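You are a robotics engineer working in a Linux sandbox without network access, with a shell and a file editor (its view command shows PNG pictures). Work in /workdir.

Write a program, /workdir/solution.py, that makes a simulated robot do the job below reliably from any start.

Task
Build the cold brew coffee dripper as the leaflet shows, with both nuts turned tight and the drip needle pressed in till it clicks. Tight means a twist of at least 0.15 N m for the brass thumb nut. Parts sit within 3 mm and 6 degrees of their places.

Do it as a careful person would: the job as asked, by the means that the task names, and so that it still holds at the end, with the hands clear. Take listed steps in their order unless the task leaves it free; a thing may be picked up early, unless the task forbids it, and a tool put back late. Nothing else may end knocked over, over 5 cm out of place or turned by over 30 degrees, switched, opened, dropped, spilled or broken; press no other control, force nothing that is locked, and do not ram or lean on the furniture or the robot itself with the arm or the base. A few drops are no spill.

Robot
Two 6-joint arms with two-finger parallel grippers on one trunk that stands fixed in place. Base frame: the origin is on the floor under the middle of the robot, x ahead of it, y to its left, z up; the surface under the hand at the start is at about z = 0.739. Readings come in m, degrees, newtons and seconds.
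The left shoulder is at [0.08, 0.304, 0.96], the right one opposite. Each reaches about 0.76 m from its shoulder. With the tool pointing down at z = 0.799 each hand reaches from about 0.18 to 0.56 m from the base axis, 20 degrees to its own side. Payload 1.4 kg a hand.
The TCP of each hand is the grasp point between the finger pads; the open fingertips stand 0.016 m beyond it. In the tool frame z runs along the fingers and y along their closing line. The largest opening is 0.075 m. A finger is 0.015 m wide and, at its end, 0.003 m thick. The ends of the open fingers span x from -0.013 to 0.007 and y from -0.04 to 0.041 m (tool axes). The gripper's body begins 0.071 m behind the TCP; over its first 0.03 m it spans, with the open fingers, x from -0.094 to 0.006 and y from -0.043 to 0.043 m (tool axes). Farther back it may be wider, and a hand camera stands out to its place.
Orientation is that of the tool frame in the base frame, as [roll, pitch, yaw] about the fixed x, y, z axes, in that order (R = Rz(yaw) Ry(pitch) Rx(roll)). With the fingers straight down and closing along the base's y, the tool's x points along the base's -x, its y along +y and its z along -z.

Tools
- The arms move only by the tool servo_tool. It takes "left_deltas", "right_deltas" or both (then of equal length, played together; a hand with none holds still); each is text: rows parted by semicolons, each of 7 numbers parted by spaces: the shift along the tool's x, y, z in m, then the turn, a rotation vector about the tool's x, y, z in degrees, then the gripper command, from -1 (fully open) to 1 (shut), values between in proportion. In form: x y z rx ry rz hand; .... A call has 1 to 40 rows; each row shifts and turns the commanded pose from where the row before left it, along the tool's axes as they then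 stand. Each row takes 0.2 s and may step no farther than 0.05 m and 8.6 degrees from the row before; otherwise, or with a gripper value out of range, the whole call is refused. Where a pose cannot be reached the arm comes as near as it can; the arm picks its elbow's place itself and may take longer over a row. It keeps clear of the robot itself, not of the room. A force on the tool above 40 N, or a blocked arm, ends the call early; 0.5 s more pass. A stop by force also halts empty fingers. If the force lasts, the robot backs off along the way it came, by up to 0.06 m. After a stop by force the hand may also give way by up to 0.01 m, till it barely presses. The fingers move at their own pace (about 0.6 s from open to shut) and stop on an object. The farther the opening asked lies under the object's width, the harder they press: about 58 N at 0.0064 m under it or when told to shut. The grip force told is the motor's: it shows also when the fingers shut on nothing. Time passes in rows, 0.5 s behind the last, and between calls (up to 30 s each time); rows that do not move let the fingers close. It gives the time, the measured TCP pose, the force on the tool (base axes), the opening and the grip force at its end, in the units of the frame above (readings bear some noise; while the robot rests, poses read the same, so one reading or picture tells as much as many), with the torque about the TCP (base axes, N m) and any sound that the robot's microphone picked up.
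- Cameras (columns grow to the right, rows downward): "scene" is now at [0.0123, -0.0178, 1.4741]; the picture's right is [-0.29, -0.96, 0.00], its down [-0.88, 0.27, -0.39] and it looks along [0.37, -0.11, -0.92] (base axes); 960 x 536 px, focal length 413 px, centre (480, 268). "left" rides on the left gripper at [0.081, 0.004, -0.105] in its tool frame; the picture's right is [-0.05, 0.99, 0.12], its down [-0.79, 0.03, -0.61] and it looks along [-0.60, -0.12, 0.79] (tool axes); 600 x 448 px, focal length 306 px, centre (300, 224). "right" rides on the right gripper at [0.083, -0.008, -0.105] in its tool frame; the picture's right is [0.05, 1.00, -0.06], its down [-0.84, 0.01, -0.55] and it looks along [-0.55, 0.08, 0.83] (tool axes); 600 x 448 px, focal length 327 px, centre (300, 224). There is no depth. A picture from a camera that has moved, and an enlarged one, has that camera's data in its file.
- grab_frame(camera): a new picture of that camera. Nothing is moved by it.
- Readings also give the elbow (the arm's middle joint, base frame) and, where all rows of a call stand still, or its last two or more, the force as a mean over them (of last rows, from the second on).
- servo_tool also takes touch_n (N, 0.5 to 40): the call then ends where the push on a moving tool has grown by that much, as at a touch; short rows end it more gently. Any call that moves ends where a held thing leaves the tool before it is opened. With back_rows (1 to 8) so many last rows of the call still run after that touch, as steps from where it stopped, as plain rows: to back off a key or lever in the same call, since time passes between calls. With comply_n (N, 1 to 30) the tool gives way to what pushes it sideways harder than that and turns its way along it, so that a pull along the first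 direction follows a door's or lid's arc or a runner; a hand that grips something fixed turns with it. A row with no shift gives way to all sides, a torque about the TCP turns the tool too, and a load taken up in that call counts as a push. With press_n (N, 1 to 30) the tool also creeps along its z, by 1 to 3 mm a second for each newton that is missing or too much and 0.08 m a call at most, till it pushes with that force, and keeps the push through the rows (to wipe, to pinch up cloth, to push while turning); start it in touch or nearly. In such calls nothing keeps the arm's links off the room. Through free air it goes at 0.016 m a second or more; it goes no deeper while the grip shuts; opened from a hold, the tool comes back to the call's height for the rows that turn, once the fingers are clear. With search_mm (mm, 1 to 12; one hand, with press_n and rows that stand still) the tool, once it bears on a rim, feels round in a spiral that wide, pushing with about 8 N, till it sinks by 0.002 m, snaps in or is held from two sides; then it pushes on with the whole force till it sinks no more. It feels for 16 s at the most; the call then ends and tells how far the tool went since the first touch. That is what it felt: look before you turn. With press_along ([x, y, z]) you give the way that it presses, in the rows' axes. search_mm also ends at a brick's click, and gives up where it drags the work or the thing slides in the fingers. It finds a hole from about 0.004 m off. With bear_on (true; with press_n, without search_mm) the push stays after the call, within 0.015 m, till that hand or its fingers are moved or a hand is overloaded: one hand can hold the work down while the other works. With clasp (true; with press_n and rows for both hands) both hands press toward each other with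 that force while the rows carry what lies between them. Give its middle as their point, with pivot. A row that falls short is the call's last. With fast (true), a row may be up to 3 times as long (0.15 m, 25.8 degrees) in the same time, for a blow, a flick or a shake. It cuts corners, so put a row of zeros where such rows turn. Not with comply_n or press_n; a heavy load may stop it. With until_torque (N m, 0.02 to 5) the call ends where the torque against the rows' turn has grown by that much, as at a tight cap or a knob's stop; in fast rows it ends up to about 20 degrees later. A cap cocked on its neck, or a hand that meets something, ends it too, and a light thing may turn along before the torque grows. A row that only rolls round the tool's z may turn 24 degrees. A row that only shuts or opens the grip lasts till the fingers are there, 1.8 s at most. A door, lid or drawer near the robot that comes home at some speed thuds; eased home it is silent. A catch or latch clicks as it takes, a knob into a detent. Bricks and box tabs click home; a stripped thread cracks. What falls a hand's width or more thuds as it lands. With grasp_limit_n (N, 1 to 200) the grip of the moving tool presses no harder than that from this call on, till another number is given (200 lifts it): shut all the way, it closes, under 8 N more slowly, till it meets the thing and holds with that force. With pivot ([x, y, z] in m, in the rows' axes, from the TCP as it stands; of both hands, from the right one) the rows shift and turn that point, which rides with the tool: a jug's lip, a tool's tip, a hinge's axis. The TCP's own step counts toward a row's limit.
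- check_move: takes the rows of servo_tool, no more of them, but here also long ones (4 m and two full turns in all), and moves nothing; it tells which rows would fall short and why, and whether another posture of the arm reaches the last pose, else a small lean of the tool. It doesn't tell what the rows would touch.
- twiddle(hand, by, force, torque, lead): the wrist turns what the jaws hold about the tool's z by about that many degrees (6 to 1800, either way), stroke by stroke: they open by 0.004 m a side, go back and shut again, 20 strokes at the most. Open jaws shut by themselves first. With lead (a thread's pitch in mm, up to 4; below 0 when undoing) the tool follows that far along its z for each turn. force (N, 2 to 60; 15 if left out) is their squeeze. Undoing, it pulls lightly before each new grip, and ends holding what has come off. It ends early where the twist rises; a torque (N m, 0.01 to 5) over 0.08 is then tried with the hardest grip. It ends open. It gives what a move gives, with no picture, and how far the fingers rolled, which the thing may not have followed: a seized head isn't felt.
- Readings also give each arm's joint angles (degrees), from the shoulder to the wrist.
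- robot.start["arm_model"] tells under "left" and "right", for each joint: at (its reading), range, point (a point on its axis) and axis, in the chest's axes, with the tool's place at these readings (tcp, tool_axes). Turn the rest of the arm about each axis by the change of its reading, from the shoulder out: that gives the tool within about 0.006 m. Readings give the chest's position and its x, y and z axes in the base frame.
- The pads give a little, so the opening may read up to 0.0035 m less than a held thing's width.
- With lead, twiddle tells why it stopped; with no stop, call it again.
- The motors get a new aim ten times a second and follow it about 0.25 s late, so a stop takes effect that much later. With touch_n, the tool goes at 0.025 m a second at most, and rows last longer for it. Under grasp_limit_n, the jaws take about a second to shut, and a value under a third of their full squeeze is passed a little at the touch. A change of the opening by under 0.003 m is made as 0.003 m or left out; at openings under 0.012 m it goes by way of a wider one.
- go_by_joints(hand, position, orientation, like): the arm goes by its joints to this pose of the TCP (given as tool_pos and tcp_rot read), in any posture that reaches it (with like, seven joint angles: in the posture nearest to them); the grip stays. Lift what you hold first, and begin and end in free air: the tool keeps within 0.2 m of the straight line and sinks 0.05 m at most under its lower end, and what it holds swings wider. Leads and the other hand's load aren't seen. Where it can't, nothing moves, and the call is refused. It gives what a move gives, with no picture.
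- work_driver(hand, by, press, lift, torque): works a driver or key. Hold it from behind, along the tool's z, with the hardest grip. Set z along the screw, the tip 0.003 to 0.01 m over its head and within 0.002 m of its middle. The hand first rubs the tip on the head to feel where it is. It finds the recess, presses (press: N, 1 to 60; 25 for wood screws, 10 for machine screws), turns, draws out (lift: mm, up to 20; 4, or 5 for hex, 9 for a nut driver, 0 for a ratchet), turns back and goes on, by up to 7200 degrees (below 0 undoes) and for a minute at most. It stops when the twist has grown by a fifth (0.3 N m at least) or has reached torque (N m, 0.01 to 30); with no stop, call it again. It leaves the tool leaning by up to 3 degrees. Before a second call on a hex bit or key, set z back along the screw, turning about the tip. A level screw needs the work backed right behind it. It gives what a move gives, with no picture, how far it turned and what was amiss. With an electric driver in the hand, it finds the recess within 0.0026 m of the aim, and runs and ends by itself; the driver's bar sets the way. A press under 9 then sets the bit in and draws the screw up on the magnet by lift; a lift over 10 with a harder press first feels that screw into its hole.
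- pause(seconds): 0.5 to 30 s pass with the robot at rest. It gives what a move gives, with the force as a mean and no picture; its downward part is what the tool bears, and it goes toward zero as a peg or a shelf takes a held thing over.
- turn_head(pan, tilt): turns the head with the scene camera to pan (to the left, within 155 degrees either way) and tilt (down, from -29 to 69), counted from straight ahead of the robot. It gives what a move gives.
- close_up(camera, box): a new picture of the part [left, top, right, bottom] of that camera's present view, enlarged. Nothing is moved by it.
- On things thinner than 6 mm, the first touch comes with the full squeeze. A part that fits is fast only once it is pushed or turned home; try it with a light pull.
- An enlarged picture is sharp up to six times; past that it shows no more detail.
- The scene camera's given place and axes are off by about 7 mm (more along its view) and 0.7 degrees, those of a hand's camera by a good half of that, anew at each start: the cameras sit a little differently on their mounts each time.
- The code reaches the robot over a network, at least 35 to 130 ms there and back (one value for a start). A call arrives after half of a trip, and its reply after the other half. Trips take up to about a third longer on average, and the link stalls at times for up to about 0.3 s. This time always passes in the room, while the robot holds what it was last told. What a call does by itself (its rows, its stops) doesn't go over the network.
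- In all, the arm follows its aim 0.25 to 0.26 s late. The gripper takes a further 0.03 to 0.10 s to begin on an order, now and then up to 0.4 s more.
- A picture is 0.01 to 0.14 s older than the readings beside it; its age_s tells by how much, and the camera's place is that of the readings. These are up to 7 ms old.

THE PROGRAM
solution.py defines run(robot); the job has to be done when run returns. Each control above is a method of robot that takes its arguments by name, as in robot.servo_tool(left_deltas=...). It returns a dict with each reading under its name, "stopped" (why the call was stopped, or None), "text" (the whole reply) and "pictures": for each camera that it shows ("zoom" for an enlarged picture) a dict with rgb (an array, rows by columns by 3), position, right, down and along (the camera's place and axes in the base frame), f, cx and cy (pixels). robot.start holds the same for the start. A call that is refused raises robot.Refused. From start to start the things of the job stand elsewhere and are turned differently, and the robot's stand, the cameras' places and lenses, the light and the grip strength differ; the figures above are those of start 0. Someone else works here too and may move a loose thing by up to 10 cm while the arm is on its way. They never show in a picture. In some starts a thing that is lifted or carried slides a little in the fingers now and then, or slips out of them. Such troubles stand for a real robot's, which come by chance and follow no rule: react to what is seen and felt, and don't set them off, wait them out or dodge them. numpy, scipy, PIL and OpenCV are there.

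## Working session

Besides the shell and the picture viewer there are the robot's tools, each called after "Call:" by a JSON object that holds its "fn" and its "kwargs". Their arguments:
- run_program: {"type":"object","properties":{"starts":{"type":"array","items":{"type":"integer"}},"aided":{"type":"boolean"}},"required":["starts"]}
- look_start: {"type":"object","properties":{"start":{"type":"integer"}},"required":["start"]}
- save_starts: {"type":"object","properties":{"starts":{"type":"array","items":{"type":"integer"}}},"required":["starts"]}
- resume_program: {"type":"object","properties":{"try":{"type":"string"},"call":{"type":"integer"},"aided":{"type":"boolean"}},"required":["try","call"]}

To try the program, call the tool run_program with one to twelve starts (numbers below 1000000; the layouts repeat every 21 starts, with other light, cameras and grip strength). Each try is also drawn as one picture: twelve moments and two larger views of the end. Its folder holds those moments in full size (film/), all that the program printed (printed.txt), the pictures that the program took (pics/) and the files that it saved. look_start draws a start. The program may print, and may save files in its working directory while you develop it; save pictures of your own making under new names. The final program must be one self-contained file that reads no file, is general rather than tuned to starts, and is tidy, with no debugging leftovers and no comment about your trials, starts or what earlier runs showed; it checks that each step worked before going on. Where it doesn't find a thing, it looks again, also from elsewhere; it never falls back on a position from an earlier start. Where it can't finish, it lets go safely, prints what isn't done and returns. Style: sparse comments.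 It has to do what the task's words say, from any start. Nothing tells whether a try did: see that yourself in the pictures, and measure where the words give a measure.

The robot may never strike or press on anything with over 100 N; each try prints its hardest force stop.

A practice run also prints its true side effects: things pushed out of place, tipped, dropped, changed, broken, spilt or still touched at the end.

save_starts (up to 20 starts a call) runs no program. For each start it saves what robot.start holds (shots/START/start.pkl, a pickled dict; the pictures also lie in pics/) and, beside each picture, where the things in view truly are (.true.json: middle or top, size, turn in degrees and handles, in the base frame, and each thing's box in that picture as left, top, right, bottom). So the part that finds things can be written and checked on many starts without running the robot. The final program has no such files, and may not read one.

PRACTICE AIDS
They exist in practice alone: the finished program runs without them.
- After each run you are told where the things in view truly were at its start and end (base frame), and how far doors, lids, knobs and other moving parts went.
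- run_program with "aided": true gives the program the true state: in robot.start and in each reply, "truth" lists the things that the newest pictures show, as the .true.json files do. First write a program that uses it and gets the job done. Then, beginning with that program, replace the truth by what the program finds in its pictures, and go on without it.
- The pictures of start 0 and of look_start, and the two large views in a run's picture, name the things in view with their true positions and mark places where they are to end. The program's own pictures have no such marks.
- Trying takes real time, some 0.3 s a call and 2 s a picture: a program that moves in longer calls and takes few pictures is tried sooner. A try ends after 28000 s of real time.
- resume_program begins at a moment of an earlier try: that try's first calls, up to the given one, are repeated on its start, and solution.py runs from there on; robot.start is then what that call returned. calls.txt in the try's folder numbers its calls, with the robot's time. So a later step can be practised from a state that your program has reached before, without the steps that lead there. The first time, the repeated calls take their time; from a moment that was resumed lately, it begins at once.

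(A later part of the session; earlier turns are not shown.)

```bash
cd /workdir && cat src/k_build.py
```

```text
from j_choose import *


# ---------------------------------------------------------------- building

NUDGED, MOVED, ASKEW, TUMBLED = spread(1.5, 0, 0, 1), spread(6, 0, 0, 4), spread(8, 9, 4, 4), spread(5, 3, 12, 12)
SWAYED, TIPPED, SPRING_BACK = np.array([1.2, 1.2, 2.5]) * DEG, np.array([4, 3, 2.5]) * DEG, 0.5 * DEG
# How far a part may sit off in the fingers: across the pads, along the closing line and along its own axis.
PINCHED = np.array([1.2 * MM, 0.4 * MM, 1.2 * MM, 0.01, 0.02, 0.01])
SLID = np.array([3 * MM, 0.3 * MM, 3 * MM, 0.02, 0.07, 0.02])


class NutTurner:
    """Runs a nut down its stud stroke by stroke, tightens it and sets the tower straight again."""

    def __init__(self, job, nut):
        self.job, self.nut, self.size = job, nut, MM * job.world.scale
        self.width = GRIPS['nut'][0] * self.size
        self.opening = self.width + 0.018
        holds = [hold for hold in styles('nut', job.world.scale)[0][1::2] if hold[2, 2] < -0.3]
        ways = [(arm, hold, self.swing(arm, hold)) for arm in job.arms for hold in holds]
        self.arm, self.hold, angles = max(ways, key=lambda way: len(way[2]) * way[1][2, 2] ** 2)
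        if len(angles) < 8:
            raise Setback('no hand can turn the nut')
        self.first, self.last = angles[-1], angles[1]
        note('screw', self.arm.name, 'lean', np.arccos(-self.hold[2, 2]) / DEG, 'sweep', (self.first - self.last) / DEG)  # DEV

    def swing(self, arm, hold):
        """The widest stretch of turns about the upright through which the arm can hold the nut in this way."""
        bottom = self.job.seat[:3, 3] - UP * NUT_TRAVEL * self.size
        angles = bearing(arm.name, bottom) + np.arange(-120, 121, 4) * DEG
        room, free = Room(self.job.world, arm, [self.nut], alone=True), True
        for rise in (0, 20 * MM):
            q = arm.posture(frame(bottom + UP * rise) @ frame(R=rz(angles)) @ hold)
            free &= (arm.leeway(q) > 2.5 * DEG) & (room.clearance(q, self.opening) > 1 * MM + rise / 4)
        return max(np.split(angles, np.flatnonzero(~free)), key=len)[1:]

    @property
    def height(self):
        """Of the nut over the shelf, in mm."""
        return self.job.offset(self.nut)[2] + NUT_TRAVEL

    def at(self, angle):
        lower = self.height - np.clip(self.height - 2.5, 0, NUT_TRAVEL)
        return frame(self.nut.position - UP * lower * self.size) @ frame(R=rz(angle)) @ self.hold

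    @property
    def angle(self):
        middle = (self.first + self.last) / 2
        return middle + wrap(yaw_of(self.arm.tool(self.arm.aim) @ inv(self.hold)) - middle)

    def arc(self, end, pace):
        rows = np.arange(2 + int(abs((end - self.angle) / pace / self.hold[2, 2])))
        speed = np.minimum(np.minimum(rows, rows[::-1]) + 0.6, 2)
        return self.at(self.angle + (end - self.angle) * np.cumsum(speed) / speed.sum())

    def sweep(self, opening, pace, **options):
        self.arm.follow(self.arm.posture(self.arc(self.last, pace)), opening, fast=True, **options)

    def reach_back(self):
        """Returns with the open fingers lifted, so that they don't drag on the shelf."""
        poses = self.arc(self.first, 18 * DEG)
        self.arm.follow(self.arm.posture(np.r_[raised(poses, 6 * MM), poses[-1:]]), self.opening, fast=True)

    def turn(self, angle, shift=0):
        T = self.arm.tool(self.arm.aim)
        axis = (T @ inv(self.hold))[:3, 3]
        self.arm.line(shifted(swung(T, rz(angle), axis), shift), step=0.004)

    def look(self):
        self.nut.loosen(spread(0.2, 0.5, 0, 0))
        self.job.inspect(self.arm, self.nut, spread(0.7, 2, 0, 0))
        import dev; dev.truth(self.job)  # DEV
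        if self.job.tower.leans:
            raise Setback('the dripper leans')

    def check_grip(self):
        if self.arm.gap < self.width - 3 * MM or self.arm.squeeze < 1:
            raise Setback("the nut isn't between the fingers")

    def run_down(self):
        """Strokes till the twist rises; the last ones are slow and light, to spare the thread."""
        turns = (self.first - self.last) / (2 * np.pi)
        for _ in range(int((max(self.height, 0) / PITCH + 3) / turns)):
            before = self.height
            try:
                if before > 1.7:
                    self.sweep(self.width - 2.2 * MM, 17 * DEG, until_torque=0.16)
                else:
                    self.sweep(0, 9 * DEG, until_torque=0.12, grasp_limit_n=12)
            except Stopped:
                return
            note('  stroke', before, self.arm.torque, self.arm.gap / MM, self.arm.squeeze, (apply(self.arm.pose(), TIPS) - apply(self.at(self.last), TIPS)) / MM)  # DEV
            self.check_grip()
            self.nut.local = raised(self.nut.local, -min(PITCH * turns, before) * MM)
            self.reach_back()
            if before > 2.5 >= self.height:
                self.job.call('pause', seconds=0.5)
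                self.look()
        raise Setback('the nut turns without getting tight')

    def tighten(self):
        self.arm.jaws(0, 40)
        self.check_grip()
        for k in range(20):
            self.turn(-1.2 * DEG)
            note('  tighten', self.arm.twisting, self.arm.torque, yaw_of(self.arm.read) / DEG)  # DEV
            if not (k - 9) * 0.025 < self.arm.twisting < TIGHT:
                break
        return self.arm.twisting >= TIGHT

    def misfit(self):
        """The turn about the nut and the shift that would set the upper shelf squarely over the base."""
        job, shelf = self.job, self.job.tower.top_shelf
        job.tower.loosen(SWAYED * (0.4, 0.4, 1))
        shelf.loosen(RATTLED)
        job.look_at_dripper(self.arm)
        turn = wrap(yaw_of(job.base.pose()) - yaw_of(shelf.pose()), np.pi) + SPRING_BACK
        along = job.base.pose()[:3, 0] * job.step.x * self.size
        shift = (job.base.position + along - shelf.position - rz(-turn) @ along) * (1, 1, 0)
        import dev; note('  misfit', turn / DEG, shift / MM)  # DEV
        return turn, shift

    def straighten(self):
        for _ in range(3):
            self.arm.ease()
            turn, shift = self.misfit()
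            if abs(turn) < 0.8 * DEG and norm(shift) < 2 * MM:
                return
            self.turn(turn, shift * (norm(shift) > 2 * MM))
            note('  back', self.arm.twisting, self.arm.torque)  # DEV

    def run(self):
        job, arm = self.job, self.arm
        job.park(*set(job.arms) - {arm})
        job.go(arm, arm.posture(raised(self.at(self.first), 0.016)), self.opening)
        try:
            for _ in range(4):
                self.look()
                arm.settle(self.at(self.first), 1.5 * MM)
                self.run_down()
                if self.tighten():
                    break
                arm.ease(self.opening)
                self.reach_back()
            else:
                raise Setback("the nut doesn't get tight")
            self.straighten()
        finally:
            arm.ease(self.opening)
            arm.line(raised(arm.tool(arm.aim), 0.018))
            job.confirm(arm, self.nut)
        self.misfit()  # DEV
        if self.height > 3:
            raise Setback('the nut has jammed over the shelf')


class Builder(Planner):
    @property
    def clicked(self):
        return 'click' in self.heard or 'snap' in self.heard

    def give_up(self, thing, why):
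        if thing not in self.built:
            thing.misses.append(thing.pose())
            thing.lose()
        raise Astray(why)

    def tell_ends_apart(self, pictures, thing):
        """From afar, a fallen part looks much the same end for end, and a nut whichever way up it is."""
        def rate(swing, bonus=0.0):
            pose = swung(T, swing, centre)
            sigma = MOVED * (1, 1, 0, 0, 0, 0) if pose[2, 2] > 0.99 else TUMBLED if thing.kind == 'nut' else ASKEW / 2
            thing.lay(pose, sigma)
            fit = self.world.fit(pictures, [thing])
            return np.prod(fit.support()) / (fit.support()[1] + 30) + bonus, thing.pose(self.world.outcome(fit)), sigma / 3

        T, centre = thing.pose(), apply(thing.place(), UP * thing.shape.skin[:, 2].mean())
        if thing.kind == 'nut':
            swings = [rz(a) @ ry(tilt * DEG) @ T[:3, :3].T for tilt, count in ((0, 1), (90, 10), (135, 8), (180, 1))
                      for a in np.arange(count) * 2 * np.pi / count]
        else:
            swings = [rot(np.pi * unit(axis)) for axis in (UP, UP - T[2, 2] * T[:3, 2])]
        thing.lay(*max([rate(np.eye(3), 0.03 * (thing.kind == 'nut')), *map(rate, swings)], key=lambda row: row[0])[1:])

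    def look_at_part(self, arm, thing, planned):
        """Finds exactly where the part is, which has to be near the pose that was planned for."""
        free = spread(1, 1, 1, thing.kind in SYMMETRY or thing.fallen) > 0
        thing.loosen(NUDGED / 3 * free)
        pictures = self.pictures(arm, thing.corners)
        if thing.fallen or thing.kind == 'nut' and thing.astray and not thing.parent:
            self.tell_ends_apart(pictures, thing)
        if not self.sight(pictures, [thing], {thing: MOVED * free}, {thing: ASKEW * free}):
            self.give_up(thing, f'the {thing.kind} is no longer where it was')
        if np.max(np.divide(gap_between(planned, thing.pose()), (0.012, 6 * DEG))) > 1:
            raise Astray(f'the {thing.kind} has been moved')

    def take_hold(self, thing, grasp):
        """Closes the fingers on the part, and returns the tool's pose in the part's frame."""
        arm, planned = grasp.arm, thing.pose()
        hold, clear = inv(planned) @ grasp.tool, inv(planned) @ grasp.clear
        self.park(*set(self.arms) - {arm})
        self.go(arm, arm.posture(grasp.clear), grasp.opening)
        self.look_at_part(arm, thing, planned)
        arm.line(thing.pose() @ clear)
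        with arm.way_back():
            if arm.posture(grasp.tool)[2] < STRETCHED:
                arm.line(thing.pose() @ blend(clear, hold, 0.5))
                self.look_at_part(arm, thing, planned)
            arm.settle(thing.pose() @ hold, 1.4 * MM, 0.007 * unit((grasp.clear - grasp.tool)[:3, 3]))
            gap = arm.jaws(0)
            miss = (inv(thing.pose() @ hold) @ arm.pose())[:3, 3]
            note(' gap', gap / MM, grasp.width / MM, miss / MM)  # DEV
            widest = 2 * thing.shape.high[1] * self.world.scale if thing.fallen else grasp.width
            if not max(EMPTY, grasp.width - 5 * MM) < gap < widest + 3 * MM:
                arm.jaws(grasp.opening)
                self.give_up(thing, f'the fingers missed the {thing.kind}')
        return squared(hold @ frame(miss * (1, 0, 1)))

    def drag(self, thing, arm, tool, way):
        planned = thing.pose()
        self.park(*set(self.arms) - {arm})
        self.go(arm, arm.posture(raised(tool, 0.03)), 0)
        self.look_at_part(arm, thing, planned)
        tool = thing.pose() @ inv(planned) @ tool
        try:
            arm.line(raised(tool, 0.02), tool, shifted(tool, way), step=0.004)
        finally:
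            arm.line(raised(arm.tool(arm.aim), 0.04))
            thing.lose()
        self.search()

    def let_go(self, grasp):
        grasp.arm.ease(grasp.opening)
        grasp.arm.line(shifted(grasp.arm.tool(grasp.arm.aim), (grasp.clear - grasp.tool)[:3, 3]))

    def draw_out(self, arm, rack, rise):
        """A part that binds takes the light rack along, so it is set square to the rack first and rocked if need be."""
        thing, flat, top = arm.load, rack.pose(), rack.corners[:, 2].max()
        foot, askew = thing.position, wrap(yaw_of(flat) - yaw_of(thing.pose()), np.pi / 2) * (thing.kind in SYMMETRY)
        starts = np.array([swung(arm.tool(arm.aim), rz(share * askew), foot) for share in (0.7, 0.5, 0.3, 0)])
        q = arm.posture(starts[:-1])
        start = starts[np.argmax([*(np.minimum(arm.leeway(q), Room(self.world, arm).clearance(q, arm.gap)) > 0), True])]
        note('  squaring', arm.leeway(q) / DEG, Room(self.world, arm).clearance(q, arm.gap) / MM)  # DEV
        import dev  # DEV
        for rock in np.arange(4) * 1.5 * DEG:
            way = [raised(swung(start, rot(rock * heading(2 * k)), foot), rise * k / 8) for k in range(6 * bool(rock))]
            arm.line(start, *way, raised(start, rise), step=0.005)
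            rack.loosen(spread(3, 6, 4, 2))
            fit = self.world.fit(self.pictures(arm, rack.corners), [rack])
            lift = apply(rack.place(self.world.outcome(fit)), rack.shape.corners)[:, 2].max() - top
            dev.sighted(self, [p for p, _ in fit.views], [rack], [(0,)], fit); note('  rack lifted', lift / MM, askew / DEG, self.world.outcome(fit)[rack.own] / spread(1, 1, 1, 1))  # DEV
            rack.lay(flat, NUDGED)
            if lift < 7 * MM or fit.support()[0] < 0.5:
                return

    def pick(self, thing, grasp):
        arm, hold, rack = grasp.arm, self.take_hold(thing, grasp), self.world.one('rack')
        thing.put(arm, inv(hold), PINCHED, frame(apply(hold, (0, 0, 0.012)), np.c_[np.cross(hold[:3, 1], UP), hold[:3, 1], UP]))
        arm.load, arm.held_width = thing, max(grasp.width, arm.gap + MM)
        if not (rack.lost or thing.fallen) and rack.is_under(thing.middle):
            self.draw_out(arm, rack, grasp.rise)
        else:
            arm.line(raised(arm.tool(arm.aim), grasp.rise), step=0.008)

    def set_upright(self, thing, grasp):
        hold = self.take_hold(thing, grasp)
        try:
            grasp.arm.line(thing.nominal() @ hold, step=0.002)
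            self.tower.straighten()
        finally:
            self.let_go(grasp)
        self.look_at_dripper(grasp.arm)

    def holding(self, grasp, T):
        """The tool pose, near the planned one, that has the held part at T or turned to an equal pose."""
        thing = grasp.arm.load
        in_hand = inv(grasp.arm.pose()) @ thing.pose()
        yaw = yaw_of(inv(T) @ grasp.tool @ in_hand)
        if thing.kind in SYMMETRY:
            yaw -= wrap(yaw, SYMMETRY[thing.kind])
        return T @ frame(R=rz(yaw)) @ inv(in_hand)

    def look_at_tower(self, pictures):
        others = [t for t in self.built if t.kind not in (*GLASS, 'filter', 'nut') and t not in self.mates]
        others = sorted(others, key=lambda t: -t.corners[:, 2].max() - 0.03 * (t.kind == 'shelf'))[:4]
        things = list(dict.fromkeys(self.mates + others + [self.base]))
        doubts = [dict.fromkeys(things, k * RATTLED) | {self.base: shift, self.tower: sway}
                  for k, shift, sway in ((1, NUDGED, SWAYED / 4), (2, MOVED, SWAYED), (3, NUDGED, TIPPED))]
        self.tower.loosen(SWAYED / 12)
        for part, step in zip(self.built, STEPS):
            for mate in self.mates_of(step):
                self.tower.knit(part, mate, step)
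        return self.sight(pictures, things, *doubts)

    def look_at_dripper(self, *arms):
        corners = np.vstack([t.corners for t in [self.base] + self.built])
        self.look_at_tower([self.close_up(camera, corners) for camera in [arm.name for arm in arms] + ['scene']])
        import dev; dev.truth(self); note('  sway', *[self.world.belief.x[t.own] / spread(1, 1, 1, 1) for t in self.tower.parts if t.kind == 'shelf'])  # DEV

    def look_at_load(self, pictures, thing):
        behind_glass = thing.kind == 'needle' and norm(self.offset(thing)) < self.step.entry
        slid = SLID * np.repeat((1, 0.15 if thing.kind == 'nut' else 1), 3)
        if not self.sight(pictures, [thing], {thing: slid}, {thing: 3 * slid}, least=0.45, toll=0.12 if behind_glass else 0.03):
            raise Setback(f"the {thing.kind} isn't seen in the fingers")

    def look_at_work(self, arm):
        thing, entry = arm.load, raised(self.seat, self.step.snug * MM)
        pictures = self.pictures(arm, np.vstack([thing.corners, apply(entry, 1.2 * thing.shape.corners * (1, 1, -0.2)),
                                                 apply(entry, SHAPES['lid'].corners * (1.6, 1.6, -1.6))]))
        if not self.look_at_tower(pictures):
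            raise Astray("the dripper isn't where it was")
        if self.tower.leans:
            raise Setback('the dripper leans')
        self.look_at_load(pictures, thing)

    def inspect(self, arm, thing, *doubts):
        """Whether a part that has been let go is seen about where it belongs."""
        self.base.loosen(NUDGED / 5)
        pictures = self.pictures(arm, np.vstack([t.corners for t in [thing] + self.mates]))
        self.look_at_tower(pictures)
        seen = self.sight(pictures, [thing], *[{thing: doubt} for doubt in doubts], least=0.45)
        note('  seated', seen, self.offset(thing), tilt_of(thing.pose()) / DEG)  # DEV
        return seen

    def sits(self, thing):
        if thing.kind == 'needle':
            return self.clicked
        foot = apply(thing.place(), thing.shape.corners * (1, 1, 0))
        return norm(self.offset(thing)[:2]) < 5 and foot[:, 2].max() - self.seat[2, 3] < 4.5 * MM

    def has_caught(self, arm):
        """Whether the held nut has caught its thread, in which case a short pull lifts the post and the shelf."""
        nut, post, shelf, start = arm.load, self.mates[0], self.tower.top_shelf, arm.tool(arm.aim)
        arm.line(raised(start, (11 - self.offset(nut)[2]) * MM), step=0.003)
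        pictures = self.pictures(arm, np.vstack([nut.corners, post.corners]))
        lifted = {post: spread(1, 6, 1, 1), shelf: spread(1, 3, 2.5, 1), self.tower: SWAYED}
        seen = self.sight(pictures, [post, shelf, self.base], {self.tower: SWAYED}, lifted)
        rise = apply(shelf.pose() @ inv(shelf.nominal()), nut.position)[2] - nut.position[2]
        caught = not seen or rise > 0.4 * self.offset(nut)[2] * MM
        note('  pressed: caught?', caught, seen, rise / MM, self.offset(nut))  # DEV
        if caught:
            arm.line(start, step=0.003)
            self.tower.straighten()
        return caught

    def insert(self, grasp):
        """Lines the held part up over its seat and lowers it till it is home."""
        arm, thing, step, size = grasp.arm, grasp.arm.load, self.step, MM * self.world.scale
        offset = partial(self.offset, thing)

        def over(height, aside=0):
            return shifted(self.holding(grasp, raised(self.seat, height * size)), aside)

        def line_up(aside):
            for k in range(4):
                arm.stroke(over(step.snug + 4.5, aside))
                self.look_at_work(arm)
                note('  lined up', offset(), gap_between(over(0), arm.pose())[1] / DEG)  # DEV
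                if max(norm(offset()[:2] - aside[:2] / MM), gap_between(over(0), arm.pose())[1] / (0.7 * DEG)) < 1 + k / 4:
                    return
                arm.learn()

        def lower(aside):
            for height in (*np.arange(step.snug - 3.5, 1, -7), *[-1.5] * (step.kind != 'needle')):
                arm.line(over(height, aside), step=0.002)
                note('  down', height, offset(), arm.force)  # DEV
                if offset()[2] > height + 2.8 or norm(offset()[:2] - aside[:2] / MM) > 3.5:
                    break
            if step.kind == 'needle':
                self.look_at_work(arm)
            return offset()[2] < min(step.snug - 2, 8) and norm(offset()[:2]) < 5

        def home():
            return self.clicked if step.kind == 'needle' else offset()[2] < 2.5

        def push_home(stray):
            """Pushes ever harder till the needle clicks, or gently till another part is down."""
            for _ in range({'needle': 12, 'shelf': 1}.get(step.kind, 3)):
                if home() or norm(offset()[:2]) > stray or abs(arm.force[2]) > HARDEST_PUSH:
                    break
                arm.press(over(offset()[2] - 1), self.seat[:3, 3], 4)
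                note('  pressed', offset(), arm.force, arm.trim / DEG)  # DEV
            return home()

        for attempt in range(6):
            self.look_at_work(arm)
            too_deep = Room(self.world, arm).gaps(arm.balls(arm.posture(over(2)))[:FINGER_BALLS]).min() < 0
            if too_deep or np.max(np.divide(gap_between(over(0), grasp.tool), (0.015, 5 * DEG))) > 1:
                raise Setback(f'the {thing.kind} has shifted in the fingers')
            above = over(max(offset()[2], step.entry + 8))
            aside = 1.3 * MM * (attempt > 1) * heading(2.4 * (attempt + self.setbacks))
            arm.line(above)
            with arm.way_back():
                line_up(aside)
                self.heard = ''
                if lower(aside) and push_home(8 + attempt):
                    return
                arm.ease()
                if step.kind == 'nut' and self.has_caught(arm):
                    return
                arm.line(above, step=0.008)
        raise Setback(f"the {thing.kind} doesn't go into its place")

    def set_down(self, grasp):
        arm, thing = grasp.arm, grasp.arm.load
        with suppress(Setback):
            self.look_at_load(self.pictures(arm, thing.corners), thing)
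        with arm.way_back():
            arm.line(*[self.holding(grasp, raised(grasp.part, height)) for height in (0.008, -0.001)], step=0.004)

    def leave(self, thing, T, home):
        """Has the part stand at T, turned about its own axis as it was held."""
        T = T @ frame(R=rz(yaw_of(inv(T) @ thing.pose())))
        if home:
            local = inv(self.base.pose()) @ T
            thing.put(self.base, frame(local[:3, 3] / self.world.scale, local[:3, :3]), spread(0.4, 0.4, 0.2, 1))
        else:
            thing.lay(T if T[2, 2] < 0.5 else frame((*T[:2, 3], self.world.table), rz(yaw_of(T))), spread(2, 0, 0, 1))

    def deliver(self, grasp):
        arm, thing = grasp.arm, grasp.arm.load
        self.go(arm, arm.posture(raised(grasp.tool, grasp.rise)))
        (self.insert if grasp.home else self.set_down)(grasp)
        self.leave(thing, self.seat if grasp.home else grasp.part, grasp.home)
        arm.load = None
        self.let_go(grasp)
        if grasp.home:
            self.confirm(arm, thing)

    def confirm(self, arm, thing):
        """A part that was felt going home but doesn't show there counts as in its seat unless the table shows it."""
        if self.inspect(arm, thing, spread(1.5, 2.5, 2, 2), spread(3, 7, 6, 4)):
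            return
        local = thing.local
        self.park(*self.arms)
        thing.lose()
        Finder(self.world, self.mosaic()).review()
        if thing.lost:
            thing.put(self.base, local, 2 * RATTLED)

    def advance(self):
        """Takes the next action of the present step."""
        things = [t for t in self.world.all(self.step.kind) if t not in self.built]
        there = [t for t in things if t.parent is self.base]
        loaded = [arm for arm in self.arms if arm.load]
        if self.base.lost or all(t.lost for t in things):
            raise Astray(f"the {'base' if self.base.lost else self.step.kind} isn't to be seen")
        if self.tower.leans:
            self.park(*self.arms)
            self.look_at_dripper()
        righting = self.tower.leans and self.plan_righting()
        if righting:
            self.set_upright(*righting)
        elif loaded:
            self.deliver(self.plan_leaving(loaded[0], 2.5 * self.setbacks))
        elif there and self.sits(there[0]):
            if self.step.kind == 'nut':
                NutTurner(self, there[0]).run()
            self.built.append(there[0])
        else:
            self.fetch(there or [t for t in things if not t.lost])

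    def fetch(self, things):
        plan = self.plan({t: self.takings(t) for t in things}, self.stops(things[0]))
        plan = plan or self.plan_pinch(things[0]) or self.plan_shift(things[0]) or self.plan_room(things[0])
        if plan:
            thing, taking, leaving = plan
            self.pick(thing, taking)
            return self.deliver(leaving)
        if np.isinf(costs_of(next(self.stops(things[0]))[0]).min()):
            self.tower.straighten()
            raise Astray(f'no hand can get at the place of the {self.step.kind}')
        if things[0].parent:
            raise Setback(f'no hand can get at the {self.step.kind}')
        plan = self.plan_drag(things[0])
        if not plan:
            self.give_up(things[0], f'the {self.step.kind} is out of reach')
        self.drag(things[0], *plan)

    def recover(self, setback):
        """Finds out how things stand after a setback."""
        self.call('pause', seconds=0.5)
        for arm in self.arms:
            arm.stay()
        for arm in self.arms:
            thing = arm.load
            if thing and arm.gap < EMPTY:
                arm.load = None
                if thing.kind == self.step.kind and not self.base.lost and norm(self.offset(thing)[:2]) < 12:
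                    self.leave(thing, self.seat, True)
                    if self.inspect(arm, thing, spread(1.5, 2.5, 2, 2), spread(4, 12, 10, 4)):
                        continue
                thing.lose()
        if isinstance(setback, Astray) or not any(arm.load for arm in self.arms):
            self.search()
        if isinstance(setback, Astray) and not self.base.lost:
            self.look_at_dripper()

    def do_step(self):
        step, setback, self.setbacks, self.heard = self.step, None, 0, ''
        import dev; dev.checkpoint(self)  # DEV
        for _ in range(16):
            try:
                if setback:
                    self.recover(setback)
                    setback = None
                self.advance()
            except Setback as error:
                note('SETBACK', repr(error)); dev.setback(self)  # DEV
                setback, self.setbacks = error, self.setbacks + 1
            if step in STEPS[:len(self.built)]:
                return
        raise setback or Setback(f"the {step.kind} doesn't get to its place")

    def stand_back(self):
        """Puts down whatever is held and takes both hands away from the work."""
        for arm in self.arms * 2:
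            with suppress(Setback):
                if arm.load:
                    self.deliver(self.plan_leaving(arm, 100))
                self.park(arm)


def run(robot):
    import dev; robot = dev.Rec(robot)  # DEV
    job = Builder(robot)
    try:
        job.survey()
        for _ in STEPS:
            job.do_step()
        print('The dripper is built.')
    except Setback as setback:
        print(f'Stopped, as {setback}. Not done:', ', '.join(step.kind for step in STEPS[len(job.built):]))
    job.stand_back()
    import dev; dev.final(job)  # DEV
```

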